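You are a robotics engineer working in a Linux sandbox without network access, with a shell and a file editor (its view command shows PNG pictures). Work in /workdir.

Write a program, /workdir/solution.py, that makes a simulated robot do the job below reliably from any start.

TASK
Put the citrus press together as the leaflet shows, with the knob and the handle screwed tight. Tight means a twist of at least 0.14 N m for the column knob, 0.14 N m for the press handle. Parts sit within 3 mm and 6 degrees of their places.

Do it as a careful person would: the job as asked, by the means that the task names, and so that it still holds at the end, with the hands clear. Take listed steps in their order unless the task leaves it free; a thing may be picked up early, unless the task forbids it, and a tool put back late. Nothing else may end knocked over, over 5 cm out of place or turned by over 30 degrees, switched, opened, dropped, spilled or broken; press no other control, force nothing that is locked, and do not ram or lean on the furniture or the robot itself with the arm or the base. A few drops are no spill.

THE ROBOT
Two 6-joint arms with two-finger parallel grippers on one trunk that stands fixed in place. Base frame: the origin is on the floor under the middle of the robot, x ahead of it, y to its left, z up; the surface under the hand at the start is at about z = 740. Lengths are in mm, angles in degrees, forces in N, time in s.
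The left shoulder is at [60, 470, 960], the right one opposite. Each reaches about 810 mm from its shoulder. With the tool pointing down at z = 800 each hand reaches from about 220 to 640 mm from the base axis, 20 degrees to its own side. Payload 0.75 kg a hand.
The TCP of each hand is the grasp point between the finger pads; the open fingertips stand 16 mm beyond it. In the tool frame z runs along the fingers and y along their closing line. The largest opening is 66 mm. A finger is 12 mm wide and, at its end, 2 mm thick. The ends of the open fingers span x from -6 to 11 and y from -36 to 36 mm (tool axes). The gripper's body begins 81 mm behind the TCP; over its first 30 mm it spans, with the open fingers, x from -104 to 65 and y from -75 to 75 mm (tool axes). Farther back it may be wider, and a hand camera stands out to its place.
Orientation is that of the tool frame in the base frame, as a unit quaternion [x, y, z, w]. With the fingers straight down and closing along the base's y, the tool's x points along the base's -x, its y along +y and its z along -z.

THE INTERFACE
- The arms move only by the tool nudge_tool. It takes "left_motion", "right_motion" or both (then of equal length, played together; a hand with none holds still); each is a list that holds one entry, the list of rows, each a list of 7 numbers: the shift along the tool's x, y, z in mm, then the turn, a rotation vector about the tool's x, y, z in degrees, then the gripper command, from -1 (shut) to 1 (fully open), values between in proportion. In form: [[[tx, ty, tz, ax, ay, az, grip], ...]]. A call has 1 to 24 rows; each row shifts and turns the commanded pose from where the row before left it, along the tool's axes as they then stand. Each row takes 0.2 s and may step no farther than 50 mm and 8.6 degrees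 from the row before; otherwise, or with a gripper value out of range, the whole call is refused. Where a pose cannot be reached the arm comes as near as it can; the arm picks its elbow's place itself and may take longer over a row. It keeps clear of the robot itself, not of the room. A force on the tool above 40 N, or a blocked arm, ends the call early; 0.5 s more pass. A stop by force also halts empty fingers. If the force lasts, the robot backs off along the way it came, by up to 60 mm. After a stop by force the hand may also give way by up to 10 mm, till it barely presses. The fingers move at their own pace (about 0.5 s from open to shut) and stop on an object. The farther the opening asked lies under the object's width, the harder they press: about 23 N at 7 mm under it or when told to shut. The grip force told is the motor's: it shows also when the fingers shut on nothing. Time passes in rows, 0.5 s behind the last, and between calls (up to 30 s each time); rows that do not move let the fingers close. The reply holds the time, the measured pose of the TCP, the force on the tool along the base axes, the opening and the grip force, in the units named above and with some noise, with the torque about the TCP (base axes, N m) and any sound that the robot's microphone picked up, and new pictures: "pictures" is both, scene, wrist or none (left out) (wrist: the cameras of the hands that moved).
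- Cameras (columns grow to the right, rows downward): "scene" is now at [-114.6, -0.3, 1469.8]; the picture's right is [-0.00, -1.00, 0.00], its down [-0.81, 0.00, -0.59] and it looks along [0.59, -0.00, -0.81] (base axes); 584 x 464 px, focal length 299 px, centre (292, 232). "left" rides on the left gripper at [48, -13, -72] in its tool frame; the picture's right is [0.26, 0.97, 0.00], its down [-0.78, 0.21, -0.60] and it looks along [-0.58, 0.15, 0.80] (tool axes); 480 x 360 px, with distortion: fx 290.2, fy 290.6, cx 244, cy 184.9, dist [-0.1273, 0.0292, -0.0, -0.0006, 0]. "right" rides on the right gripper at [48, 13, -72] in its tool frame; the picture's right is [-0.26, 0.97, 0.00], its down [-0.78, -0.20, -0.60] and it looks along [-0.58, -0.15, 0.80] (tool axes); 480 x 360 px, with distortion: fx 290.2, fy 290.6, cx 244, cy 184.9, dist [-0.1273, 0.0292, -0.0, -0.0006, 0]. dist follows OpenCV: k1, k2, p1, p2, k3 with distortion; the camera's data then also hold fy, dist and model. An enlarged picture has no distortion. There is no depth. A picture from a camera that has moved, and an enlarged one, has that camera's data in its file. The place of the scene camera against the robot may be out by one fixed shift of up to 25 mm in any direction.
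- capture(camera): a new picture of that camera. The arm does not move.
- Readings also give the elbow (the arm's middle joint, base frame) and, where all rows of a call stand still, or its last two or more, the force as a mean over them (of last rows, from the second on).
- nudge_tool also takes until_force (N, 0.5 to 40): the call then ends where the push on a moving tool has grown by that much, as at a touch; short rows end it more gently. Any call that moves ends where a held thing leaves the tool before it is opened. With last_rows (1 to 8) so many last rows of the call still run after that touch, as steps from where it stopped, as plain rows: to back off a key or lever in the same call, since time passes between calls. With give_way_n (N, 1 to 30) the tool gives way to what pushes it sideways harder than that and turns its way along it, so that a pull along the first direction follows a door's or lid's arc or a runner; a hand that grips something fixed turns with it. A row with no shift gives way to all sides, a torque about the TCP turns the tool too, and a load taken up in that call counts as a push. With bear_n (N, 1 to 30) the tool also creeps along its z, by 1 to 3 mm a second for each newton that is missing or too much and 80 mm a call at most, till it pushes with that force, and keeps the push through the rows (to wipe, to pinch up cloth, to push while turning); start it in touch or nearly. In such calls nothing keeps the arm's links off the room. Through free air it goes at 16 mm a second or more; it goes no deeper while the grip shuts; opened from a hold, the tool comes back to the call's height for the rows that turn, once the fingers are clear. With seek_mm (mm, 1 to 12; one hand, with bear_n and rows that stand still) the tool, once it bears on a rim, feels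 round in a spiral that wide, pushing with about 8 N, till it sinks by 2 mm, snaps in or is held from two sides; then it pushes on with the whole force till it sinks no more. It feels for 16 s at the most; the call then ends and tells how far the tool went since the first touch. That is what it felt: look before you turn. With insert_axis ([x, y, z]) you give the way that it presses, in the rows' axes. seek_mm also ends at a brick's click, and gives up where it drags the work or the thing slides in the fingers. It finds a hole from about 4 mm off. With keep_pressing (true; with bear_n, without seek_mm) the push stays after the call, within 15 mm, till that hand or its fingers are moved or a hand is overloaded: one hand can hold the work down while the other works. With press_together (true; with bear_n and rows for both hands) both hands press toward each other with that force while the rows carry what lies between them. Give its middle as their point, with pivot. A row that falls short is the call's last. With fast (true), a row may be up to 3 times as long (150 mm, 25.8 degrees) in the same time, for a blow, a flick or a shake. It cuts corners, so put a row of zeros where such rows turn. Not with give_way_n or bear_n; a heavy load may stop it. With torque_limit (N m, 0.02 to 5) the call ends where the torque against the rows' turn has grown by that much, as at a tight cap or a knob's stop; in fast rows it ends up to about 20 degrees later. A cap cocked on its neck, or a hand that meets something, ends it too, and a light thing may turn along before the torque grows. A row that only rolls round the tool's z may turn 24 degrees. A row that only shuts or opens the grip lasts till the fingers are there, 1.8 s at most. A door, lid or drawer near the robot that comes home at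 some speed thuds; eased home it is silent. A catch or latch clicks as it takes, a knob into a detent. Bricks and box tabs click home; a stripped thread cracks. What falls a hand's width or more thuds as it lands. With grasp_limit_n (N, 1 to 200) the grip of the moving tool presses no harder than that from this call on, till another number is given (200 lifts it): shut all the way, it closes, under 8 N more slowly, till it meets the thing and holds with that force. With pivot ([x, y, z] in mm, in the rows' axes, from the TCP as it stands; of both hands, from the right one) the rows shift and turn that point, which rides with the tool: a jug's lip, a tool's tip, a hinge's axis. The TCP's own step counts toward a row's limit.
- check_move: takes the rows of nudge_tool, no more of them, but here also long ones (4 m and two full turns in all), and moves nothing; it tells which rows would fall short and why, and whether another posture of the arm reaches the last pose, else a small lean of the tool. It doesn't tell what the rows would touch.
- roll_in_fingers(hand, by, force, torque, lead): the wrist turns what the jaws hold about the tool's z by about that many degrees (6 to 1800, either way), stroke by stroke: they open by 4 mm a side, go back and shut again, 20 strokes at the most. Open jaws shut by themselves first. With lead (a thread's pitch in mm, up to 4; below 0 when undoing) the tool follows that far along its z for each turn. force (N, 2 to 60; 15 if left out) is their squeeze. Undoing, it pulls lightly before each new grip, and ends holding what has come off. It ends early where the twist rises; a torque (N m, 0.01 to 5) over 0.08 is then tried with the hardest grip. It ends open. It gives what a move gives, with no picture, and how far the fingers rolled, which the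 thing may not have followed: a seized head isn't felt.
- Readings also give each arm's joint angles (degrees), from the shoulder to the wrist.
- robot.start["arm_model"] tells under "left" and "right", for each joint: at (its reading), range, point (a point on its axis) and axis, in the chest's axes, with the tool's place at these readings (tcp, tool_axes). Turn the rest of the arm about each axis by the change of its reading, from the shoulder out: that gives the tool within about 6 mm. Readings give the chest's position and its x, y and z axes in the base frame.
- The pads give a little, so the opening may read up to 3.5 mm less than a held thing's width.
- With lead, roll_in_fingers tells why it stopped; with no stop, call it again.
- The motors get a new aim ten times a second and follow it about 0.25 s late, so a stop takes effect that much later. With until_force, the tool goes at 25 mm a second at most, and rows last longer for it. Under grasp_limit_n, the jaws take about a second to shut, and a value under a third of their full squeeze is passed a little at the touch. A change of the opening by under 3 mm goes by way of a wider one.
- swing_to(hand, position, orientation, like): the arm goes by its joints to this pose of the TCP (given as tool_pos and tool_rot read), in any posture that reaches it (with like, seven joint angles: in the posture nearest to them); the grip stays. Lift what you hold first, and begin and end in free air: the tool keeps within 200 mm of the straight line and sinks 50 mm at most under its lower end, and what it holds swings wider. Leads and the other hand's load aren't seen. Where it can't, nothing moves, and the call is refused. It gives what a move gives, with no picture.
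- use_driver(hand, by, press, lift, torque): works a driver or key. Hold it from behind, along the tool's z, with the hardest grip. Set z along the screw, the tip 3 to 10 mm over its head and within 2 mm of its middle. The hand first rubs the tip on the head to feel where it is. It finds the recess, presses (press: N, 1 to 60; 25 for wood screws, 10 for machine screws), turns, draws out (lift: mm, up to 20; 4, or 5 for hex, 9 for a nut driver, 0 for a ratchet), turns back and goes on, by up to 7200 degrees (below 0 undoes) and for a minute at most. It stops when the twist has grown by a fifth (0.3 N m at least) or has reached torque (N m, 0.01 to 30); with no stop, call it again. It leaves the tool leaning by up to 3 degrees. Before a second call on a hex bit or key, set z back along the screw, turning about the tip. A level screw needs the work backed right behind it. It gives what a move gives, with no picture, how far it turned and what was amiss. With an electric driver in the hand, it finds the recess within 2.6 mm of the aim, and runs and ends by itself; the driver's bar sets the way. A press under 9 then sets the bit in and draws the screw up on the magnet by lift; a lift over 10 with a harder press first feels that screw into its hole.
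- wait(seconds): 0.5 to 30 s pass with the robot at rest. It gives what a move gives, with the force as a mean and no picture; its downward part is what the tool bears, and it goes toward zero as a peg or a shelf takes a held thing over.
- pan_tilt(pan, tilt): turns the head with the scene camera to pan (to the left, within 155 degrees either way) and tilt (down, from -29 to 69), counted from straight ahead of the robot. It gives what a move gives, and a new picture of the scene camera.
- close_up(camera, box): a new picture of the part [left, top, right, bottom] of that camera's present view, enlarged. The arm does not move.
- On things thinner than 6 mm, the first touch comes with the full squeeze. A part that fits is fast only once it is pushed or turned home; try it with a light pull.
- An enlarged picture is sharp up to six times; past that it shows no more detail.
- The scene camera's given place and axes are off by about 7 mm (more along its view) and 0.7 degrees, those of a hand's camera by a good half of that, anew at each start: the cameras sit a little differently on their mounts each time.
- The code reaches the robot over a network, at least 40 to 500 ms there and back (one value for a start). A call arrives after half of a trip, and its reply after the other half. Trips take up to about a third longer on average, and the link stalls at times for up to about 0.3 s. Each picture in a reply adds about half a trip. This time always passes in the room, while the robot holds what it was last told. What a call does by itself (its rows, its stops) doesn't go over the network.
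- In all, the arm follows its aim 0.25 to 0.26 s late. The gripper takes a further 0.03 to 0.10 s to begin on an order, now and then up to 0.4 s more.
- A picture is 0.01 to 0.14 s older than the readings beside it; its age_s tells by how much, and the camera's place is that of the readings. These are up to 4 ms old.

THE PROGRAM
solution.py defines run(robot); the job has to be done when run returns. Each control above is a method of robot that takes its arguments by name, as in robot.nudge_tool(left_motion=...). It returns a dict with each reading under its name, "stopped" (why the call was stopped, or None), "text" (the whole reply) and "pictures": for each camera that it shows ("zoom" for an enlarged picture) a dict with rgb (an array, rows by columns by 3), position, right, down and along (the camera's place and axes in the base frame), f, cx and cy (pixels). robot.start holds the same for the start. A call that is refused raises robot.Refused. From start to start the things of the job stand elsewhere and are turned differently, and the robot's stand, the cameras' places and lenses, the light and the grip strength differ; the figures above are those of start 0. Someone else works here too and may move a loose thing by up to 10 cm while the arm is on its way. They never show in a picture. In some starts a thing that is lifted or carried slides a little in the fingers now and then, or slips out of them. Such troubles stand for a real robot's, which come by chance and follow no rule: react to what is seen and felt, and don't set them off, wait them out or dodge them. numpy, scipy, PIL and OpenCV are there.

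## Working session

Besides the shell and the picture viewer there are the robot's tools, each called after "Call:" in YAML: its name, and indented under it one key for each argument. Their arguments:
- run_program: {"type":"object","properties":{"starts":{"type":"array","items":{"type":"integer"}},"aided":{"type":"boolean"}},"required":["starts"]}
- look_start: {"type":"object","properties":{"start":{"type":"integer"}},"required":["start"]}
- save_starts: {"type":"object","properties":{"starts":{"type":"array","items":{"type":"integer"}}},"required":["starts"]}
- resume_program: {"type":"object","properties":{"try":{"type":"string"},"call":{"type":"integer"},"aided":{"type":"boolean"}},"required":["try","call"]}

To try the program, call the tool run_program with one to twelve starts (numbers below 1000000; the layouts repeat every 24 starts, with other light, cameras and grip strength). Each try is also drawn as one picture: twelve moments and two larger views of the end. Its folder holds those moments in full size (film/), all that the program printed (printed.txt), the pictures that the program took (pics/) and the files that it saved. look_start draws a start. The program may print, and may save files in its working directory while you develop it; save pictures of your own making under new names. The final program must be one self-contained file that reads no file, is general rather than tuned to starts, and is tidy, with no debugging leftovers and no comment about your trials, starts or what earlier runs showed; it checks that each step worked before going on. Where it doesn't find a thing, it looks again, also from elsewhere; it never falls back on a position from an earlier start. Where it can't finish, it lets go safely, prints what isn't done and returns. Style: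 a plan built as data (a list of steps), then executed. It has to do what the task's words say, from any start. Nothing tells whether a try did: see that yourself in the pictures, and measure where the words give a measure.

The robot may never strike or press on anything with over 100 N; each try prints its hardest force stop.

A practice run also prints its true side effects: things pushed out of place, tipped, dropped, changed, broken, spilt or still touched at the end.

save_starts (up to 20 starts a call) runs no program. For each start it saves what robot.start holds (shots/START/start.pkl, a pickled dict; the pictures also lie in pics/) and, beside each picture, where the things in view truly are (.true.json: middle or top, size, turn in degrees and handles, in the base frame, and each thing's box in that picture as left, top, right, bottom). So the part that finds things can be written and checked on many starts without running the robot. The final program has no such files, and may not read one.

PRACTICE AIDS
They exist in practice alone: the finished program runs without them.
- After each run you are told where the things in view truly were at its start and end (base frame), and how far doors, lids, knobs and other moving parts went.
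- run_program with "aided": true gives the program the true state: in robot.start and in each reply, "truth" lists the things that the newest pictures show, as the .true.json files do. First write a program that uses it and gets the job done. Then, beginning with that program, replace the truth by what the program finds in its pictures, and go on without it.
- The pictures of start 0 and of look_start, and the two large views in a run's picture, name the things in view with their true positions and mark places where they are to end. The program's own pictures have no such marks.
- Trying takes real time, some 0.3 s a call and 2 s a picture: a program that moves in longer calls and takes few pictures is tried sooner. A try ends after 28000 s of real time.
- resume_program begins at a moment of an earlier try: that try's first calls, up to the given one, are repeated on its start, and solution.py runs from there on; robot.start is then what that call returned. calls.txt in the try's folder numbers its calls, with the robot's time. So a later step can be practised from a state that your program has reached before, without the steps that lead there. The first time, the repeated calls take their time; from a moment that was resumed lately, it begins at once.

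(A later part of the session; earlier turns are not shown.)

```bash
cd /workdir && cat src/70_work.py
```

```text
# ---------------------------------------------------------------- handling

# Where to try the mouth of a hole, one place after the other.
PROBES = [(0, 0), (0, 0), (1.5, 0), (-1.5, 0), (0, 1.5), (0, -1.5), (0, 0), (2, 2), (-2, -2), (2, -2), (-2, 2)]
# How a thing may have slid in the fingers, in the tool's axes.
SLIDES = np.array([*about("y", np.array([-24, -12, 12, 24])), *shift(x=np.array([-7, 7])), *shift(z=np.array([-7, 7]))])
SWINGS = about("y", np.r_[-84:-30:12, 36:90:12])
SINKS = shift(z=-np.arange(14, 60, 14))     # and how far down, in the room
PITCH, SEATED = 1.25, 2.0   # of the threads, and how high a part may seem to stand that is screwed down
NUDGES = (6, 10, 14, 18)    # where a tightening stroke halts to read the torque
LIGHT, EASY = 4.5, 8.0      # grip limits for running a nut down, and for a part that binds
FIRM = 830.0                # grip limit for tightening, times the part's width; it slips before the press turns


class Fitter(Bench):
    """Picks parts up, puts them in their places and screws them tight."""

    def __init__(self, rig):
        super().__init__(rig)
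        self.grips = {}         # side -> the grip that the hand has, or is about to take
        self.free_at = {}       # side -> height of the tool from which its load is free, while it is not
        self.started = set()    # the parts that have begun to take their thread
        self.done = set()       # the parts that were last seen to be as the leaflet has them
        self.exposed = None     # the step of the loose part that lies on top

    def place(self, step):
        return self.things[step.on].pose @ shift(*step.at)

    def misfit(self, step):
        """Shift and turn by which a part is off its place, in that place's axes."""
        part = PARTS[step.part]
        twists = to_twist(inverse(self.place(step)) @ self.where(self.things[step.part]) @ inverse(part.alike))
        twist = twists[np.linalg.norm(twists[:, 3:], axis=1).argmin()]
        return twist * [1, 1, 1, 1, 1, part.turns < ROUND]

    def plan(self, step):
        """The holds at both ends of the first carry that brings a part toward its place."""
        part, thing = PARTS[step.part], self.things[step.part]
        self.park(*SIDES)
        spaces = {side: self.space(side, step.part) for side in SIDES}
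        off = self.misfit(step)
        start = Stance(thing.pose, step.rise - off[2]) if np.hypot(*off[:2]) < 15 else Stance(thing.pose)
        goal = Stance(self.place(step) @ shift(z=step.thread), step.rise - step.thread, fussy=True)
        holds, cost = Holds(part, part.grips, [start, goal], spaces).carries()
        if cost > 3:
            rests, leans = (free_stances(part, ways, self.table, self.others(step.part))
                            for ways in (part.rests, part.leans))
            holds, cost = Holds(part, part.grips, [start, goal, *rests], spaces).carries()
            if leans and not holds and thing.pose[2, 2] < 0:
                holds, cost = Holds(part, part.grips, [start, *leans, *rests], spaces).carries(len(leans))
        if holds is None:
            raise Trouble(f"no hand has room to bring the {step.part} to its place")
        note_plan(step, holds, cost)
        return holds[0], None if holds[1].stance is goal else holds[1].stance

    def approach(self, thing, hold):
        """Bring the open hand before a thing, and make sure that it is still there."""
        self.tried[hold.side, thing.name].append(hold.postures[0])
        self.park(other(hold.side))
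        self.arms[hold.side].fingers(hold.grip.opening)
        self.travel(hold.side, hold.postures[0])
        views, before = [self.rig.look(hold.side), self.close_up("scene", thing)], self.middle(thing)
        score = self.refit(thing, views, (3, 1, 1, 3), [thing.pose])
        note("approach moved", self.middle(thing) - before)
        if score < CLEAR or np.linalg.norm(self.middle(thing) - before) > 8:
            raise Trouble(f"the {thing.name} is not where it was")
        self.grips[hold.side] = hold.grip

    def pick(self, thing, hold):
        """Grip a thing and lift it clear."""
        arm = self.arms[hold.side]
        self.approach(thing, hold)
        tool = thing.pose @ hold.turn @ hold.grip.pose
        arm.reach(tool @ shift(z=-BACK / 2), within=1.5)
        arm.reach(tool, within=1.2)
        note("at grip", to_twist(inverse(tool) @ arm.pose))
        arm.fingers(0)
        note("gap", arm.gap, hold.grip.width)
        if not hold.grip.feels_right(arm.gap):
            raise Trouble(f"the {thing.name} is not between the fingers")
        gripped = inverse(arm.pose) @ thing.pose
        thing.pose, thing.holder = gripped, hold.side
        self.free_at[hold.side] = arm.pose[2, 3] + hold.stance.rise
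        self.fell.pop(thing.name, None)
        if not self.lift(thing) or np.linalg.norm(move(thing.pose - gripped, thing.mesh.middle)) > 10:
            if thing.name not in self.mounted:
                self.lower(thing, tool @ thing.pose)
                raise Trouble(f"the {thing.name} slid in the fingers")

    def lift(self, thing):
        """Bring a gripped thing straight up till it is free; tells whether it can then be made out in the fingers."""
        side, arm = thing.holder, self.arms[thing.holder]
        if side in self.free_at and arm.gap > SHUT:
            if not self.slide(thing, self.free_at[side] - arm.pose[2, 3]):
                self.let_go(side)
                raise Trouble(f"the {thing.name} does not come free")
            del self.free_at[side]
            arm.fingers(0)
        return self.see_in_hand(thing, PARTS[thing.name].spins)

    def see_in_hand(self, thing, spins=(0,)):
        """Measure a held thing anew; tells whether it could be made out. A hand that has lost it is opened."""
        side, arm, before = thing.holder, self.arms[thing.holder], thing.pose
        views = [self.rig.look(side), self.close_up("scene", thing)]
        if arm.gap < SHUT:
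            self.fell[thing.name] = self.middle(thing)
            del self.things[thing.name]
            self.let_go(side)
            raise Trouble(f"the {thing.name} is not in the hand")
        near = [*SLIDES @ before, *before @ about("z", np.array(spins[1:]))]
        far = [*SWINGS @ before, *inverse(arm.pose) @ SINKS @ arm.pose @ before]
        for enough, starts in ((0.5, []), (FAIR, near), (CLEAR, far)):
            if self.refit(thing, views, (3, 3, 4, 5), [thing.pose, *starts], (16, 8, 4, 2)) > enough:
                note("in hand", to_twist(thing.pose @ inverse(before)))
                return True
        thing.pose = before
        return False

    def guide(self, thing, goal, stride=10.0, learn=True):
        """Move a held thing straight to a pose; returns by how much it stays off."""
        arm = self.arms[thing.holder]
        arm.follow(arm.line(goal @ inverse(thing.pose), stride), learn)
        return self.middle(thing) - move(goal, thing.mesh.middle)

    def slide(self, thing, by, start=None):
        """Lead a held thing straight up or down, giving way to what guides it; tells whether it went.

        Where it binds on the press, an easy grip lets it line itself up.
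        """
        goal = self.where(thing) if start is None else start
        count = int(abs(by) / 45) + 1
        for _ in range(count):
            goal = shift(z=by / count) @ goal
            off = self.guide(thing, goal, 8, learn=False)
            note("slide", off)
            if thing.name in self.mounted and off[2] * -np.sign(by) > 6:
                self.arms[thing.holder].fingers(0, EASY)
                off = self.guide(thing, goal, 8, learn=False)
                note("eased", off)
            if abs(off[2]) > 15:
                return False
            goal = shift(*off[:2] / 2) @ goal
        return True

    def centre(self, thing, seat):
        """Set a held part down on a seat that leaves it play, again and again till it lies in the middle."""
        aside = np.zeros(2)
        for within in (0.5, 0.6, 0.7, 0.8, 1.0, 1.2):
            self.guide(thing, shift(*aside, 4) @ seat, learn=False)
            miss = aside + self.guide(thing, shift(*aside, -2.5) @ seat, 4, learn=False)[:2]
            note("centre", miss, (self.middle(thing) - move(seat, thing.mesh.middle))[2].round(1))
            if np.hypot(*miss) < within:
                return
            aside = np.clip(aside - 0.6 * miss, -1.5, 1.5)

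    def let_go(self, side):
        """Open a hand and draw it back from what it was at."""
        arm, thing = self.arms[side], self.held(side)
        arm.relax()
        if thing:
            thing.pose, thing.holder = self.where(thing), None
        self.free_at.pop(side, None)
        arm.fingers(self.grips.pop(side).opening)
        arm.follow(arm.line(arm.pose @ shift(z=-BACK)))

    def bring(self, thing, stances):
        """Carry a held thing to over the best of some stances, and tell the hold there."""
        side = thing.holder
        self.park(other(side))
        for _ in range(3):
            grip = replace(self.grips[side], pose=inverse(thing.pose))
            hold = Holds(PARTS[thing.name], [grip], stances, {side: self.space(side, thing.name)}).cheapest()
            if hold is None:
                raise Trouble(f"the hand has no room to put the {thing.name} down")
            note("bring", hold.postures[4], hold.postures[-1])
            self.travel(side, hold.postures[-1])
            self.see_in_hand(thing)
            if np.abs(to_twist(thing.pose @ grip.pose)).max() < 5:
                self.free_at[side] = self.arms[side].pose[2, 3]
                return hold
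        raise Trouble(f"the {thing.name} keeps sliding in the fingers")

    def lower(self, thing, goal):
        """Lower a held thing toward a pose till it meets something, and let go."""
        for height in (36, 22, 10, -3):
            if self.guide(thing, shift(z=height) @ goal, 4, learn=False)[2] > 6:
                break
        self.fell[thing.name] = self.middle(thing)
        self.let_go(thing.holder)

    def set_down(self, thing, stances):
        """Put a held thing on the table."""
        self.mounted.pop(thing.name, None)
        hold = self.bring(thing, stances)
        self.lower(thing, hold.stance.pose @ hold.turn)
        thing.pose = shift(z=TABLE - move(thing.pose, thing.mesh.hull)[:, 2].min()) @ thing.pose

    def sight(self, step, cameras, reaches=(4, 2)):
        """Measure a part together with the thing that it goes on, and tell how well the pictures bear it out."""
        thing, support = self.things[step.part], self.things[step.on]
        point, span = self.middle(thing) - [0, 0, 15], 1.7 * thing.mesh.radius + 60
        views = [self.rig.look(camera, point, span) for camera in cameras]
        if thing.holder:
            views.append(self.rig.look(thing.holder))
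        doubts = {thing: doubt(self.where(thing), 3, 3, 3, 5),
                  support: doubt(support.pose, 2, 1, 0.3, 1.5 if step.thread else 0.3)}
        note_before(doubts)
        edges = fit(doubts, views, self.things.values(), reaches)
        self.carry_along(but=doubts)
        note_fit(self, list(doubts), views, "sight", self.misfit(step))
        return min(likeness(edges[thing]), 2 * likeness(edges[support]))

    def mount(self, step):
        """Put a held part in its place under the eye of the other hand, and let go."""
        thing = self.things[step.part]
        self.mounted[step.part] = self.mounted.get(step.on, np.eye(4)) @ shift(*step.at)
        hold = self.bring(thing, [Stance(self.place(step) @ shift(z=step.thread), step.rise - step.thread)])
        arm, watcher = self.arms[hold.side], other(hold.side)
        self.tried[hold.side, step.part].append(hold.postures[0])
        sweep = [piece for q in hold.postures for piece in arm_pieces(arm.chain.frames(q), OPEN)]
        watching = self.watch(watcher, move(self.place(step), [0, 0, step.mouth + 15]), 20, sweep)
        cameras = ["scene", watcher] if watching else ["scene"]

        def over(height, aside=(0, 0)):
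            return self.place(step) @ shift(*aside, height) @ hold.turn

        if self.sight(step, cameras, (16, 8, 4, 2)) < CLEAR:
            raise Trouble(f"the {step.part} or its place does not look as it should")
        depth = max(step.mouth - 9, step.thread - 3)
        for aside in PROBES:
            self.guide(thing, over(step.mouth + 8, aside))
            self.sight(step, cameras, (8, 4, 2))
            _ = self.guide(thing, over(step.mouth + 4, aside))
            note("aim", _)
            _ = self.guide(thing, over(depth, aside), 4, learn=False)
            note("entry", _)
            self.sight(step, cameras, (8, 4, 2))
            if self.misfit(step)[2] < max(depth + 4.5, step.thread + 2.5):
                break
        else:
            raise Trouble(f"the {step.part} does not go on")
        if step.loose:
            self.centre(thing, over(0))
        elif not step.thread and not self.slide(thing, -3 - depth, over(depth)):
            raise Trouble(f"the {step.part} jams")
        self.tried[hold.side, step.part].pop()
        self.let_go(hold.side)
        return cameras

    def sits(self, step, cameras):
        """Whether the pictures show a part in its place; one that is to be screwed may stand higher by its thread."""
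        score = self.sight(step, cameras, (12, 6, 3, 2))
        off = self.misfit(step)
        return (score > CLEAR and np.hypot(*off[:2]) < 2.4 and -3 < off[2] < step.thread + 2.5
                and np.linalg.norm(off[3:]) < 4.5)

    def stroke(self, step, hold, stops, force):
        """Grip a part, turn it clockwise from stop to stop, open and go back; returns the torque at each stop."""
        arm, place = self.arms[hold.side], self.place(step)
        centre = shift(*self.things[step.part].pose[:3, 3] - place[:3, 3]) @ place @ hold.turn
        if np.linalg.norm((arm.pose - centre @ hold.grip.pose)[:3, 3] * [1, 1, 0.5]) > 1.3:
            arm.reach(centre @ hold.grip.pose, within=1.3)
        if force:
            arm.fingers(0, force)
            if not hold.grip.feels_right(arm.gap):
                raise Trouble(f"the {step.part} is not between the fingers")
        path, torques = [arm.chain.solve(centre @ hold.grip.pose, arm.joints)], []
        for start, end in itertools.pairwise([0, *stops]):
            done = len(path)
            for angle in np.linspace(start, end, int((end - start) / 7) + 3)[1:]:
                path.append(arm.chain.solve(centre @ about("z", -angle) @ hold.grip.pose, path[-1]))
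            if not np.isfinite(path).all():
                raise Trouble(f"the {hold.side} arm cannot reach")
            arm.follow(path[done:], learn=False, strained=True)
            torques.append(arm.torque[2])
        note("stroke", force, arm.gap, (arm.pose - arm.chain.tool(path[-1]))[:3, 3], np.round(100 * np.array(torques)))
        arm.fingers(hold.grip.opening)
        arm.follow(path[-2::-1])
        return np.array(torques)

    def height(self, step, cameras):
        """How far a part that is being screwed down still stands over its place."""
        if self.sight(step, cameras, (16, 8, 4, 2)) < CLEAR:
            raise Trouble(f"the {step.part} does not look as it should")
        return self.misfit(step)[2]

    def tighten(self, step, hold, cameras):
        """Turn a seated part on in short, firm strokes; tells whether it bore the twist in two of them running.

        The joints' friction shows in the torque, so a stroke with open fingers is taken off.
        """
        borne = 0
        for _ in range(6):
            idle = self.stroke(step, hold, NUDGES, 0)
            twists = self.stroke(step, hold, NUDGES, FIRM / hold.grip.width) - idle
            note("twists", np.round(100 * twists))
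            borne = borne + 1 if np.median(twists[1:]) > 1.15 * step.twist else 0
            if self.height(step, cameras) < SEATED and borne > 1:
                return True
        return False

    def screw(self, step):
        """Run a part down its thread, with a grip too light to shift the press, and tighten it."""
        thing = self.things[step.part]
        self.park(*SIDES)
        spaces = {side: self.space(side, step.part) for side in SIDES}
        hold, arc = plan_strokes(PARTS[step.part], self.place(step) @ shift(z=step.thread / 2), spaces)
        note_plan(step, [hold], arc)
        arm, watcher = self.arms[hold.side], other(hold.side)
        self.approach(thing, hold)
        sweep = [piece for q in hold.postures[::3] for piece in arm_pieces(arm.chain.frames(q), OPEN)]
        cameras = ["scene", hold.side] + [watcher] * self.watch(watcher, self.middle(thing), 15, sweep)
        self.started.add(step.part)
        force, height = LIGHT, self.height(step, cameras)
        for _ in range(12):
            for _ in range(0, 360, arc):
                self.stroke(step, hold, [arc], force)
            before, height = height, self.height(step, cameras)
            if before - height < PITCH / 2.5:
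                note_state(self, step.part + "_down")
                if height < SEATED and self.tighten(step, hold, cameras):
                    self.let_go(hold.side)
                    return
                force = min(force + 2, 2 * LIGHT)
        raise Trouble(f"the {step.part} does not come tight")

    def recover(self):
        """Get both hands clear after a trouble; a part that is still held stays in the hand."""
        for side, arm in self.arms.items():
            try:
                arm.swing(arm.joints)
                if self.held(side):
                    self.lift(self.held(side))
                elif side in self.grips:
                    self.let_go(side)
            except Trouble as trouble:
                print(f"Also, {trouble}.")

    def put_aside(self, thing):
        """Put a held thing down on a free spot: as it rests best or, if need be, as it hangs in the hand."""
        part, (x, y, z) = PARTS[thing.name], self.where(thing)[2, :3]
        as_held = [np.degrees([np.arccos(np.clip(z, -1, 1)), np.arctan2(-y, -x)])]
        self.set_down(thing, [stance for rests, cost in ((part.rests, 0), (part.leans, 4), (as_held, 8))
                              for stance in free_stances(part, rests, self.table, self.others(thing.name), cost)])

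    def see_at_place(self, step):
        """Look whether a part that was brought to its place is there; returns the cameras that show it."""
        thing, place = self.things[step.part], self.place(step)
        point = move(place, thing.mesh.middle)
        cameras = self.look_across(point, thing.mesh.radius)
        views = [self.rig.look(camera, point, 2.2 * thing.mesh.radius + 70) for camera in cameras]
        starts = [place @ shift(z=height) @ about("z", spin)
                  for height in np.linspace(0, min(step.mouth, 48), 5) for spin in PARTS[step.part].spins]
        if self.refit(thing, views, (4, 4, 6, 6), starts) > FAIR:
            return cameras
        self.fell.setdefault(step.part, point + [0, 0, step.rise])
        self.started.discard(step.part)
        del self.mounted[step.part], self.things[step.part]
        raise Trouble(f"the {step.part} is not at its place")

    def mend_below(self, name):
        """Where a part has fallen near the loose one that lies on top, see to it that this still sits."""
        step = self.exposed
        if step and name in self.fell and np.hypot(*(self.fell[name] - self.place(step)[:3, 3])[:2]) < 170:
            self.exposed = None
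            self.done.remove(step.part)
            self.do(step, 5)
            self.locate(name)

    def fit_part(self, step):
        """One try at bringing a part from where it is to its place; tells whether it sits there."""
        if not self.held():
            if step.part in self.mounted:
                self.things.setdefault(step.part, Thing(step.part, self.place(step)))
            self.survey()
            if step.part not in self.mounted:
                self.locate(step.part)
                self.mend_below(step.part)
            elif self.sits(step, self.see_at_place(step)) or step.part in self.started:
                return True
            take, halfway = self.plan(step)
            self.pick(self.things[step.part], take)
            if halfway:
                self.set_down(self.things[step.part], [halfway])
                return False
        return self.sits(step, self.mount(step))

    def do(self, step, tries=12):
        """Carry out one step, trying again after each trouble; tells whether it worked.

        A part that has stayed in the hand through two troubles is put down and gripped anew.
        """
        troubles = 0
        for _ in range(tries):
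            try:
                if troubles > 1:
                    troubles = 0
                    self.put_aside(self.held())
                if self.fit_part(step):
                    note_state(self, step.part + "_on")
                    if step.twist:
                        self.screw(step)
                        note_state(self, step.part + "_tight")
                    self.done.add(step.part)
                    self.exposed = step if step.loose else self.exposed
                    return True
            except (Trouble, ValueError) as trouble:
                print(f"With the {step.part}: {trouble}.")
                note_trouble(self, step, trouble)
                self.recover()
                troubles = troubles + 1 if self.held() else 0
        self.stand_down()
        return False

    def stand_down(self):
        """Put down what is still held, and bring the hands clear."""
        for _ in range(3):
            try:
                if self.held():
                    self.put_aside(self.held())
                self.park(*SIDES)
                return
            except Trouble as trouble:
                print(f"While clearing up: {trouble}.")
                self.recover()
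```

```bash
cd /workdir && cat src/45_find.py src/50_rig.py
```

```text
# ---------------------------------------------------------------- finding things

# Ranges of lightness, red against green and green against blue, all relative to the table's colour.
PAINTS = {
    "green": [((-3, 0.2), (-2, -0.25), (-0.1, 0.4))],
    "black": [((-5, -0.8), (-0.15, 0.15), (-0.25, 0.15))],
    "brown": [((-3, -0.5), (0.28, 1), (0, 0.7))],
    "wood": [((-1.5, 0.3), (0.08, 0.36), (0.17, 0.55))],
    "steel": [((-2, 1), (-0.2, 0.06), (-0.4, -0.035)), ((-2, -0.4), (-0.2, 0.08), (-0.4, 0.08))],
    "paper": [((-5, 1), (-2, 0.08), (-0.4, 0.4))],
}


@dataclass
class Looks:
    """How a thing shows: its paints (main one first), the ways in which it may lie and its headings when upright."""

    paints: tuple
    rests: tuple = ((0, 0),)        # tilt, and toward which of its sides
    headings: range = range(1)


LOOKS = {
    "leaflet": Looks(("paper",), headings=range(-24, 25, 3)),
    "base": Looks(("green",), headings=range(0, 360, 5)),
    "peg board": Looks(("wood",), headings=range(0, 180, 6)),
    "drying ring": Looks(("wood", "brown", "steel")),
    "handle": Looks(("brown",), ((0, 0), (89, 0))),
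    "bracket": Looks(("green",), ((0, 0), (171.6, 0)), range(0, 360, 6)),
    "head": Looks(("green", "steel"), ((0, 0), (128.4, 85), (128.4, -85)), range(0, 360, 6)),
    "sleeve": Looks(("black",), ((0, 0), (90, 0)), range(0, 90, 15)),
    "funnel": Looks(("steel",), ((0, 0), (37, 0), (180, 0))),
    "strainer": Looks(("steel",), ((0, 0), (131, 0))),
    "cup": Looks(("steel",), ((0, 0), (87, 0), (180, 0))),
    "spring": Looks(("steel",), ((0, 0), (90, 0)), range(0, 360, 45)),
    "knob": Looks(("black",), ((0, 0), (73, 0), (180, 0))),
}
PLATES = {"peg board": 11.5, "base": 15.5}      # things that others may stand on, and their heights
FUNNEL_IN_RING = shift(z=4.2)


class Outline:
    """The convex outline of some points, seen from above."""

    def __init__(self, points):
        self.sides = ConvexHull(points[:, :2]).equations

    def margin(self, points):
        return -(points[..., :2] @ self.sides[:, :2].T + self.sides[:, 2]).max(-1)

    def spots(self, step, margin=0):
        x, y = np.meshgrid(*[np.arange(*span, step) for span in WORK_AREA])
        spots = np.stack([x.ravel(), y.ravel(), np.full(x.size, TABLE)], -1)
        return spots[self.margin(spots) > margin]


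def table_outline(views):
    table = TableMap(views, 4)
    _, patches = cv2.connectedComponents(cv2.morphologyEx(np.uint8(table.bare), cv2.MORPH_OPEN, np.ones((5, 5))))
    return Outline(table.grid[patches == 1 + np.bincount(patches.ravel())[1:].argmax()])


def grow(mask, by):
    return cv2.dilate(np.uint8(mask), np.ones((2 * by + 1,) * 2)) > 0


def along_sight(pose, mesh, eye, level):
    """The pose slid along the line of sight till the shape stands on a level."""
    toward_eye = eye - move(pose, mesh.middle)
    return shift(*toward_eye / toward_eye[2] * (level - move(pose, mesh.hull)[:, 2].min())) @ pose


def distinct(guesses, mesh, most):
    """The best of some scored poses, no two of them alike."""
    best, body = [], mesh.skin[::len(mesh.skin) // 32]
    for score, pose in sorted(guesses, key=lambda guess: -guess[0]):
        if len(best) < most and all(np.abs(move(pose - kept, body)).mean() > 0.08 * mesh.radius for _, kept in best):
            best.append((score, pose))
    return best


def likeness(edges):
    """How well pictures bear out a contour, from 0 to 1."""
    support = np.concatenate([e.support() for e in edges])
    return support.sum() / (len(support) + 0.15 * sum(e.total - len(e.points) for e in edges) + 5)


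class Clues:
    """Where a wide picture of the table shows each paint, and edges of each direction."""

    WAYS = 8

    def __init__(self, view, table):
        self.view, self.silhouettes = view, {}
        self.scale = np.linalg.norm(view.eye - view.on_level(view.centre, TABLE)) / view.focal[0]
        self.spots = table.spots(3 * self.scale)
        colour, pixels = blur(log_colour(view.rgb), 0.8), view.project(self.spots)
        top = self.pick(colour, pixels[view.inside(pixels)])
        colour -= np.median(top[top.mean(1) >= np.median(top.mean(1))], axis=0)
        traits = np.dstack([colour.mean(-1), chroma(colour)])
        self.paints = {
            name: np.any([((traits > low) & (traits < high)).all(-1) for low, high in np.swapaxes(ranges, 1, 2)], 0)
            for name, ranges in PAINTS.items()}
        slope = np.array([np.linalg.norm(np.cos(way) * view.slopes[0] + np.sin(way) * view.slopes[1], axis=-1)
                          for way in np.pi * np.arange(self.WAYS) / self.WAYS])
        strength = slope ** 2 / (slope ** 2 + (0.07 * view.light.mean(-1) + 0.002) ** 2)
        strength *= slope > 2.5 * np.roll(slope, self.WAYS // 2, 0)
        self.edges = np.array([blur(cv2.dilate(image, np.ones((3, 3))), 1.2) for image in strength])

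    def pick(self, image, pixels, *first):
        column, row = np.moveaxis(np.clip(pixels + 0.5, 0, self.view.size - 1).astype(int), -1, 0)
        return image[(*first, row, column)]

    def paint(self, name):
        return np.any([self.paints[paint] for paint in LOOKS[name].paints], 0)

    def taken(self, name, known):
        """The pixels that the arms and the known things account for, unless the thing sought shows before them."""
        masks = [np.pad(np.zeros(self.view.size[::-1] - 2, bool), 1, constant_values=True)]
        for thing, (mesh, pose) in itertools.zip_longest(known, screens(self.view, known)):
            key = id(mesh), pose.tobytes()
            if key not in self.silhouettes:
                self.silhouettes[key] = grow(mesh.silhouette(self.view, pose), 1)
            masks.append(self.silhouettes[key])
            if thing and thing.name in ("leaflet", *PLATES):
                foreign = self.paints[LOOKS[name].paints[0]] & ~self.paint(thing.name)
                masks[-1] = masks[-1] & ~grow(~grow(~foreign, int(5 / self.scale)), int(9 / self.scale))
        return np.any(masks, 0)

    def guesses(self, name, rest, known, most=8):
        """The likeliest poses of a thing that lies on the table in a given way, with their scores."""
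        view, mesh, taken = self.view, SHAPES[name], self.taken(name, known)
        main = blur(self.paints[LOOKS[name].paints[0]] & ~taken, 0.5 * mesh.radius / self.scale)
        paint, edges = np.where(taken, 0.35, self.paint(name)), np.where(taken, 0.3, self.edges)
        lying = mesh.resting(*rest)
        middles = view.project(self.spots + move(lying, mesh.middle))
        spots = self.spots[view.inside(middles) & (self.pick(main, middles) > 0.05)]
        body = mesh.skin[np.random.default_rng(0).choice(len(mesh.skin), 32)]
        found = []
        for pose in about("z", np.array(LOOKS[name].headings if rest[0] == 0 else range(0, 360, 10))) @ lying:
            pixels = view.project(spots[:, None] + move(pose, body))
            tint = self.pick(paint, pixels).mean(1)
            near, tint, shown = spots[tint > 0.4], tint[tint > 0.4], view.inside(pixels[tint > 0.4]).mean(1)
            tiles = np.round(near / (70 * self.scale)) @ [1, 100, 0]
            for tile in (tiles == number for number in np.unique(tiles)):
                score = (self.rate(mesh, pose, near[tile], edges) - 0.3) * shown[tile] + np.minimum(tint[tile], 0.8) / 2
                found.append((score.max(), shift(*near[tile][score.argmax()]) @ pose))
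        return distinct(found, mesh, most)

    def rate(self, mesh, pose, spots, edges):
        """How well edges bear out a shape in a pose, when that is shifted to each of some neighbouring spots."""
        view, placed = self.view, shift(*spots.mean(0)) @ pose
        points, along = mesh.contour(view, inverse(view.pose) @ placed, 120)
        right, down = (view.project(move(placed, points + 0.1 * along)) - view.project(move(placed, points))).T
        ways = np.round(np.arctan2(right, -down) * self.WAYS / np.pi).astype(int) % self.WAYS
        return self.pick(edges, view.project(spots[:, None] + move(pose, points)), ways).sum(1) / (len(points) + 1)

    def strange_edges(self, known):
        """The edges but for those of the known things and the arms."""
        taken = self.taken("base", [])
        for thing in known:
            hiding = screens(self.view, {*known} - {thing})
            pixels = Edges(self.view, self.view.pose, thing.mesh, thing.pose, hiding, 0, 9999).pixels
            taken[tuple(np.round(pixels).astype(int).T[::-1])] = True
        return np.where(grow(taken, 3), np.minimum(self.edges, 0.3), self.edges)

    def shows(self, thing):
        return self.view.inside(self.view.project(move(thing.pose, thing.mesh.skin[::5])), 4).mean()

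    def examine(self, thing, known):
        """Fit a thing that lies still to the picture, and tell how well the picture then bears it out."""
        level = move(thing.pose, thing.mesh.hull)[:, 2].min()
        free = doubt(thing.pose, 4 * self.scale, 0.3, 0.3 if thing.pose[2, 2] > 0.99 else 4, 8)
        edges = fit({thing: free}, [self.view], known, (6, 3, 2), 250)[thing]
        thing.pose = along_sight(thing.pose, thing.mesh, self.view.eye, level)
        tints = self.paint(thing.name)[thing.mesh.silhouette(self.view, thing.pose) & ~self.taken(thing.name, known)]
        return likeness(edges) * self.shows(thing) ** 0.5 * min(1, (tints.sum() + 10) / (0.7 * len(tints) + 25))


def footings(name, pose, eye, known):
    """The poses, on the table or on a plate, that a picture from this eye cannot tell from the given one."""
    mesh, found = SHAPES[name], [pose]
    for plate in known:
        if plate.name in PLATES:
            outline = Outline(move(plate.pose, plate.mesh.hull))
            if outline.margin(move(pose, mesh.middle)) > 0:
                found = found[1:]
            raised = along_sight(pose, mesh, eye, TABLE + PLATES[plate.name])
            if outline.margin(move(raised, mesh.middle)) > -3:
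                found.append(raised)
    return found


def examine(thing, clues, known):
    return max(clues, key=lambda c: c.shows(thing)).examine(thing, known)


def find(name, clues, known):
    """The thing in the pose that best explains one of the pictures."""
    tried = [Thing(name, None)]

    def consider(pose, sources):
        tried.append(Thing(name, pose))
        tried[-1].score = examine(tried[-1], sources, known)

    def sure():
        return max(thing.score for thing in tried) > 0.7

    for ring in known:
        if (name, ring.name) == ("funnel", "drying ring"):
            consider(ring.pose @ FUNNEL_IN_RING, clues)
    for rest in LOOKS[name].rests:
        guesses = [] if sure() else [(score, pose, c) for c in clues for score, pose in c.guesses(name, rest, known)]
        for rank, (_, guess, source) in enumerate(sorted(guesses, key=lambda guess: -guess[0])[:8]):
            if rank > 3 and sure():
                break
            for pose in footings(name, guess, source.view.eye, known):
                consider(pose, [c for c in clues if np.allclose(c.view.eye, source.view.eye, atol=1)])
    return max(tried, key=lambda thing: thing.score)


def find_askew(name, start, clues, known):
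    """The thing in the pose that best explains two pictures, when it has fallen from a point onto whatever is below."""
    mesh, first, views = SHAPES[name], clues[0], [c.view for c in clues]
    edges = [c.strange_edges(known) for c in clues]
    height = min(start[2] - TABLE, 300)
    spots = np.mgrid[-100:101:4, -100:101:4, 20:height + 40:40].reshape(3, -1).T + [*start[:2], TABLE]
    tint = first.pick(blur(first.paint(name), 0.3 * mesh.radius / first.scale), first.view.project(spots))
    spots = spots[tint >= min(0.15, tint.max())]
    steepest, spins = (45, range(0, 360, 12)) if len(LOOKS[name].headings) > 9 else (180, [0])
    guesses = []
    for tilt, spin in itertools.product(range(0, steepest + 1, 15), spins):
        for way in np.linspace(0, 360, int(23 * np.sin(np.radians(tilt))) + 1, endpoint=False):
            turn = about("z", way) @ about("y", tilt) @ about("z", spin - way) @ shift(*-mesh.middle)
            for spot in spots[first.rate(mesh, turn, spots, edges[0]).argsort()[-2:]]:
                sight = spot + np.arange(-54, 55, 3)[:, None] * unit(spot - first.view.eye)
                score = sum(c.rate(mesh, turn, sight, e) for c, e in zip(clues, edges))
                guesses.append((score.max(), shift(*sight[score.argmax()]) @ turn))
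    found = []
    for _, pose in distinct(guesses, mesh, 16):
        thing = Thing(name, pose)
        contours = fit({thing: doubt(pose, 5, 5, 10, 10)}, views, known, (12, 6, 3, 2))[thing]
        thing.score = likeness(contours)
        found.append((sum((e.support() - 0.3).sum() for e in contours) * (1 + 0.1 * thing.pose[2, 2]), thing))
    return max(found, key=lambda pair: pair[0])[1]


def find_all(names, clues, known):
    """Add to the known things those that the pictures show, the clear cases first."""
    for enough in (0.52, 0.38):
        for name in names:
            if name not in known:
                thing = find(name, clues, list(known.values()))
                if thing.score > enough:
                    known[name] = thing


# ---------------------------------------------------------------- the robot

OPEN, SHUT = 66.0, 0.8      # the widest gap of the fingers, and that under which they hold nothing
PARK = np.array([-25.0, -28, 110, 0, 97, -5])       # out of the scene camera's view of the table
BENT = 13.0                                         # a wrist counts as bent from this angle on


def joint_way(a, b):
    """Postures on the way from one to another; where the wrist goes through straight, nothing else moves."""
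    if a[4] * b[4] < 0:
        middle = a + (b - a) * a[4] / (a[4] - b[4])
        before, after = (middle + np.eye(6)[4] * np.sign(end[4]) * BENT for end in (a, b))
        return [*joint_way(a, before), *joint_way(after, b)]
    return list(np.linspace(a, b, int(np.abs(b - a).max() / 3) + 2))


class Arm:
    """One arm, led joint by joint so that the sag and the friction of its soft joints cancel."""

    SAG = np.array([0, 0.16, 0.085, 0.8, 0.36, 2.0])        # degrees for each N m of weight
    PLAY = np.array([0.15, 0.61, 0.34, 0.10, 0.12, 0.12])   # degrees that friction holds back
    PLAY_GAIN = np.array([0, 0.075, 0, 0, 0, 0])            # more of that for each N m

    def __init__(self, rig, side):
        self.rig, self.side, self.told_chain = rig, side, rig.calibration.told_chains[side]
        self.read(rig.robot.start)
        self.aim = self.reading.copy()
        self.opening = OPEN
        self.learnt = np.zeros((2, 6))      # further lag near this posture when a joint turns forward, and back

    def read(self, reply):
        """Take the joint readings, sharpened by the reading of the tool's pose."""
        told = shift(*reply[f"{self.side}_tool_pos"])
        told[:3, :3] = Rotation.from_quat(reply[f"{self.side}_tool_rot"]).as_matrix()
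        q = np.array(reply[f"{self.side}_joint angles"])[JOINTS]
        J = self.told_chain.jacobian(q)
        self.reading = q + np.linalg.solve(J.T @ J + np.eye(6), J.T @ to_twist(inverse(self.told_chain.tool(q)) @ told))
        self.gap, self.torque = reply[f"{self.side}_finger_gap"], reply[f"{self.side}_ft_torque"]

    @property
    def chain(self):
        return self.rig.calibration.chains[self.side]

    @property
    def offsets(self):
        return self.rig.calibration.offsets[self.side]

    @property
    def joints(self):
        return self.reading + self.offsets

    @property
    def pose(self):
        return self.chain.tool(self.joints)

    def lag(self, q, way):
        """By how much the joints stay off their aim; way is 1, -1 or, at rest, 0 for each."""
        elbow, wrist, tool = self.chain.frames(q + np.eye(7, 6) * 0.01)
        energy = 9.81e-3 * (0.81 * elbow[:, 2, 3] + 0.58 * wrist[:, 2, 3] + 0.85 * move(tool, [-19, 0, -91])[:, 2])
        weight = (energy[:6] - energy[6]) / np.radians(0.01)
        learnt = ((1 + way) * self.learnt[0] + (1 - way) * self.learnt[1]) / 2
        return learnt - self.SAG * weight - way * (self.PLAY + self.PLAY_GAIN * np.abs(weight))

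    def aim_for(self, q, way):
        return q - self.offsets - self.lag(q, way)

    def swing(self, q):
        """Go through free air, joint by joint."""
        self.learnt = np.zeros((2, 6))
        aim = self.aim_for(q, np.clip(q - self.joints, -1, 1))
        goal = self.told_chain.tool(aim)
        self.send("swing_to", aim, hand=self.side, position=goal[:3, 3].tolist(), like=np.insert(aim, 2, 0).tolist(),
                  orientation=Rotation.from_matrix(goal[:3, :3]).as_quat().tolist())

    def send(self, control, aim, **arguments):
        reply = self.rig.call(control, **arguments)
        self.aim = aim
        if reply["stopped"] or "out of reach" in reply["text"]:
            self.aim = self.reading
            raise Trouble(f"the {self.side} arm stopped: {reply['stopped'] or 'out of reach'}")

    def play(self, aims, **options):
        """Send one row for each aim, or more where the step is long or lifts the outstretched arm."""
        steps = [self.aim]
        for aim in aims:
            poses = self.told_chain.tool(np.linspace(steps[-1], aim, 9))
            longest = 8 * np.linalg.norm(to_twist(inverse(poses[:-1]) @ poses[1:]).reshape(-1, 2, 3), axis=-1).max(0)
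            heave = (steps[-1][1] - aim[1]) * (aim[1] > 40)
            count = int(max(*longest / [40, 7.5], np.abs(aim - steps[-1]).max() / 10, heave / 1.4)) + 1
            steps += list(np.linspace(steps[-1], aim, count + 1)[1:])
        poses = self.told_chain.tool(steps)
        rows = [[*row, 2 * self.opening / OPEN - 1] for row in to_twist(inverse(poses[:-1]) @ poses[1:]).tolist()]
        for batch in np.array_split(np.arange(len(rows)), (len(rows) + 23) // 24):
            self.send("nudge_tool", steps[batch[-1] + 1], **options,
                      **{f"{self.side}_motion": [[rows[k] for k in batch]]})

    def follow(self, path, learn=True, strained=False):
        """Go along a path of joint angles, one for each row, and come to rest, as a rule without strain."""
        start = self.joints
        ways = [np.zeros(6)]
        for step in np.diff([start, *path], axis=0):
            ways.append(np.clip(ways[-1] + step / 0.06, -1, 1))
        self.play([self.aim_for(start, 0.8 * ways[1]), *map(self.aim_for, path, ways[1:]),
                   *[self.aim_for(path[-1], ways[-1])] * 2, self.aim_for(path[-1], ways[-1 if strained else 0])])
        if learn:
            miss = np.clip(self.joints - path[-1], -0.5, 0.5)
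            self.learnt += 0.25 * miss * [ways[-1] > 0.9, ways[-1] < -0.9]

    def travel(self, path):
        """Go through free air from posture to posture, with a swing where the wrist has to go through straight."""
        for count, (_, run) in enumerate(itertools.groupby(path, lambda q: q[4] > 0)):
            run = list(run)
            if count:
                self.swing(run[0])
            self.play([self.aim_for(q, np.zeros(6)) for q in run[1 - len(run) % 2::2]])
        self.swing(path[-1])

    def line(self, goal, stride=10.0):
        """Joint angles along the straight way to a tool pose, about stride mm apart."""
        twist = to_twist(inverse(self.pose) @ goal)
        count = int(max(np.linalg.norm(twist[:3]) / stride, np.linalg.norm(twist[3:]) / 5)) + 1
        path = [self.joints]
        for part in np.linspace(0, 1, count + 1)[1:]:
            path.append(self.chain.solve(self.pose @ from_twist(part * twist), path[-1]))
        if not np.isfinite(path).all():
            raise Trouble(f"the {self.side} arm cannot reach")
        return path[1:]

    def reach(self, goal, stride=10.0, within=0.6):
        """Go straight to a tool pose in free air and settle there."""
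        for _ in range(4):
            self.follow(self.line(goal, stride))
            miss = to_twist(inverse(goal) @ self.pose)
            if np.linalg.norm(miss[:3]) < within and np.linalg.norm(miss[3:]) < within:
                break

    def relax(self):
        """Aim at where the arm stands, so that it presses on nothing."""
        self.play([self.aim_for(self.joints, np.zeros(6))])

    def fingers(self, opening, force=200):
        self.opening = float(np.clip(opening, 0, OPEN))
        self.play([self.aim], grasp_limit_n=force)


class Rig:
    """The two arms and the three cameras."""

    def __init__(self, robot):
        self.robot, self.settled = robot, False
        self.calibration = Calibration(robot.start)
        self.arms = {side: Arm(self, side) for side in SIDES}
        self.lenses = {camera: View(picture) for camera, picture in robot.start["pictures"].items()}

    def call(self, control, **arguments):
        try:
            reply = getattr(self.robot, control)(**arguments)
        except self.robot.Refused as refusal:
            raise Trouble(f"{control} was refused: {refusal}") from None
        if "left_tool_pos" in reply:
            self.settled = control == "wait"
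            for arm in self.arms.values():
                arm.read(reply)
        return reply

    def placed(self, view, camera):
        """The view with the arms' state noted and its camera's true pose."""
        view.side = camera if camera in SIDES else None
        view.hands = {side: (arm.reading, arm.gap) for side, arm in self.arms.items()}
        return self.calibration.place(view)

    def look(self, camera, point=None, span=None):
        """A new picture: the whole view, or one about span mm high round a point."""
        if not self.settled:
            self.call("wait", seconds=0.5)
        if point is None:
            picture = self.call("capture", camera=camera)["pictures"][camera]
        else:
            lens = self.placed(self.lenses[camera], camera)
            half = span * lens.focal[1] / np.linalg.norm(point - lens.eye) / lens.size[1] / 2
            half = np.clip(half, 1 / 12, 1 / 2) * lens.size
            middle = np.clip(lens.project(point), half, lens.size - half)
            picture = self.call("close_up", camera=camera, box=[*middle - half, *middle + half])["pictures"]["zoom"]
        return self.placed(View(picture), camera)

    def aim_head(self, pan):
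        self.lenses["scene"] = View(self.call("pan_tilt", pan=pan, tilt=49)["pictures"]["scene"])

    def eye(self, camera):
        return self.placed(self.lenses[camera], camera).eye

    def survey(self):
        return [self.look("scene", np.array([425, y, TABLE]), 480) for y in (410, 50, -310)]
```

```bash
cd /workdir && cat dev/stress3.py dev/full.py dev/st.py dev/n.sh dev/fs.py dev/endpos.py; cat tmp/e035.txt | head -3; ls runs/036_start24 | head -30; ls dev
```

```text
class Drop(Rec):
    """opens the fingers for a moment somewhere on a carry"""
    def __init__(s,robot):
        super().__init__(robot); s.rng=np.random.default_rng(int(abs(robot.start['left_tool_pos'][0])*1000)+SEED); s.fate={}; s.fitter=None; s.run={}
    def __getattr__(s,name):
        f=super().__getattr__(name)
        if name!='nudge_tool': return f
        def g(**k):
            if time.time()-T0>5000: raise RuntimeError('time is up')
            side='left' if 'left_motion' in k else 'right'; rows=k[side+'_motion'][0]; b=s.fitter; thing=b and b.held(side)
            if not thing or rows[0][6]>-1: s.run.pop(side,None); return f(**k)
            stack=[x.name for x in traceback.extract_stack()]
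            if side not in s.run:
                s.run[side]=s.rng.uniform(40,480) if s.rng.random()<(.15 if thing.name in s.fate else CHANCES[thing.name]) else 1e9; s.fate[thing.name]=1
            if 'travel' not in stack and 'lift' not in stack: return f(**k)
            T=b.arms[side].pose; n=None
            for i,row in enumerate(rows):
                T=T@from_twist(row[:6]); p=move(T@thing.pose,thing.mesh.middle); s.run[side]-=np.linalg.norm(row[:3])
                if s.run[side]<0: n=i+1; break
            if n is None: return f(**k)
            s.run[side]=1e9
            r=f(**{side+'_motion':[rows[:n]]}); gap=r[side+'_finger_gap']
            f(**{side+'_motion':[[[0]*6+[min(1,2*(gap+9)/66-1)]]*3]}); r=dict(f(**{side+'_motion':[[[0]*6+[-1]]]}))
            note('INJECT',thing.name,stack[-5:-1],n,len(rows),move(inverse(b.things['base'].pose),p),p,r[side+'_finger_gap']); r['stopped']='injected drop'; return r
        return g
SEED=0
CHANCES=dict(sleeve=.25,cup=.25,bracket=.65,funnel=.25,strainer=.25,spring=.25,head=.65,knob=.3,handle=.25)
def run(robot):
    rec=Drop(robot); START.append(robot.start); fitter=rec.fitter=Fitter(Rig(rec)); Fitter.screw=lambda self,step: None
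    try:
        fitter.get_ready(); note_state(fitter,'start')
        for step in PLAN:
            if step.part=='handle': fitter.mounted['knob']=fitter.mounted['knob']@shift(z=7)
            if not fitter.do(step): break
        fitter.stand_down()
    except RuntimeError as e: print('Giving up:',e); note_state(fitter,'failed')
    except Exception: note(traceback.format_exc()); print(traceback.format_exc()[-200:])
    print('Not done:',[step.part for step in PLAN if step.part not in fitter.done])
    note(f'END cpu {time.process_time():.0f} real {time.time()-T0:.0f}')
_run=run
@guarded
def run(robot):
    START.append(robot.start); _run(robot)
from load import *
import lib
def state(run,name):
    f=f'/workdir/runs/{run}/state_{name}.pkl'; d=pickle.load(open(f,'rb')); b=restore(Fake(d['start']),f)
    for a in b.arms.values(): a.reading=PARK-a.offsets; a.gap=OPEN
    b.park=lambda *a:None
    return b
def d(h): T=h.grip.pose; return f'{h.side[0].upper()}{angle_between(T[:3,2],np.array([0,0,-1.])):.0f}w{h.grip.width:.0f}'
def tryplan(b,step):
    got=[]; lib.note_plan=lambda step,holds,cost: got.append(','.join(d(h) for h in holds[::2])+f' {cost:.1f} q={holds[0].postures[4]}')
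    try: b.plan(step)
    except Trouble: got.append('NONE')
    return got[0]
#!/bin/bash
# usage: n.sh run from to  -> notes between call numbers
awk -v a=${2:-0} -v b=${3:-99999} '$1>=a && $1<=b' /workdir/runs/$1/notes.txt | sed 's/np.float64(\([^)]*\))/\1/g; s/  */ /g' | cut -c1-${4:-170}
import sys,glob,cv2,numpy as np
run=sys.argv[1]; fs=[]
for a in sys.argv[2:]:
    lo,hi=(map(int,a.split('-')) if '-' in a else (int(a),int(a)))
    fs+=[f for f in sorted(glob.glob(f'/workdir/runs/{run}/fit_*.jpg')) if lo<=int(f.split('fit_')[1][:4])<=hi]
ims=[cv2.imread(f) for f in fs][:12]; cols=min(4,len(ims)) if len(ims)!=6 else 3
ims+=[np.zeros_like(ims[0])]*(-len(ims)%cols)
cv2.imwrite('/workdir/tmp/a.png',np.vstack([np.hstack(ims[i:i+cols]) for i in range(0,len(ims),cols)]))
import numpy as np,sys
# start: base x y yaw | cup | bracket | funnel | strainer | spring | head | knob | handle   (x y z)
Z=[784,859,844.5,878,912,976.5,1011,1042]; X=[34.5,0.3,34.5,34.5,-60.5,-3.7,-60.5,25]; N='cup bra fun str spr hea kno han'.split()
for line in open(sys.argv[1]):
    v=np.array(line.split(),float); a=np.radians(v[3]-90); u=np.array([np.cos(a),np.sin(a)]); P=v[4:].reshape(-1,3)
    d=[np.linalg.norm([*(p[:2]-v[1:3]-x*u),p[2]-z]) for p,x,z in zip(P,X,Z)]
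    print(int(v[0]),*[f'{n} {e:.1f}' for n,e in zip(N,d)],'max %.1f'%max(d))
100 476 67 -173 472 102 784 476 68 859 471 102 845 471 103 878 484 7 912 476 64 977 484 7 1011 472 93 1042
102 504 -22 -96 471 -19 784 504 -22 859 470 -18 844 469 -19 878 565 -28 912 508 -22 977 564 -28 1011 479 -20 1042
106 446 112 -88 412 111 784 445 112 859 412 111 845 411 111 878 507 114 912 449 112 976 506 114 1011 420 111 1042
calls.txt
film
film.png
fit_0110_0.jpg
fit_0110_1.jpg
fit_0120_0.jpg
fit_0120_1.jpg
fit_0150_0.jpg
fit_0150_1.jpg
fit_0159_0.jpg
fit_0159_1.jpg
fit_0168_0.jpg
fit_0168_1.jpg
fit_0188_0.jpg
fit_0188_1.jpg
fit_0197_0.jpg
fit_0197_1.jpg
fit_0207_0.jpg
fit_0207_1.jpg
fit_0212_0.jpg
fit_0212_1.jpg
fit_0219_0.jpg
fit_0219_1.jpg
fit_0219_2.jpg
fit_0224_0.jpg
fit_0224_1.jpg
fit_0224_2.jpg
fit_0230_0.jpg
fit_0230_1.jpg
fit_0230_2.jpg
all26.sh
allp.sh
atgrip.py
ba0.py
c1.py
c2.py
c3.py
devtools.py
dry.py
ds.py
e1.py
e2.py
e3.py
e4.py
ed.py
endpos.py
ends.py
ends2.py
exp1.py
exp10.py
exp11.py
exp12.py
exp13.py
exp14.py
exp2.py
exp3.py
exp4.py
exp5.py
exp6.py
exp7.py
exp8.py
exp9.py
expbase.py
f1.py
fing.py
fit0.py
fs.py
full.py
geo.py
geo2.py
geo3.py
h1.py
k1.py
k2.py
k3.py
k4.py
k5.py
k6.py
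kin0.py
lag.py
learnt.py
lib.py
lint.py
load.py
mc.py
n.sh
obs0.py
plan0.py
plan1.py
plot.py
q.py
r1.py
r2.py
reg0.py
replay.py
res.py
res.sh
rows.py
rt.py
shapefit.py
slides.py
slips.py
st.py
stress.py
stress2.py
stress3.py
t1.py
t10.py
t11.py
t12.py
t13.py
t14.py
t15.py
t16.py
t17.py
t18.py
t19.py
t2.py
t20.py
t21.py
t22.py
t23.py
t24.py
t25.py
t26.py
t27.py
t3.py
t30.py
t4.py
t5.py
t6.py
t7.py
t8.py
t9.py
vis.py
```

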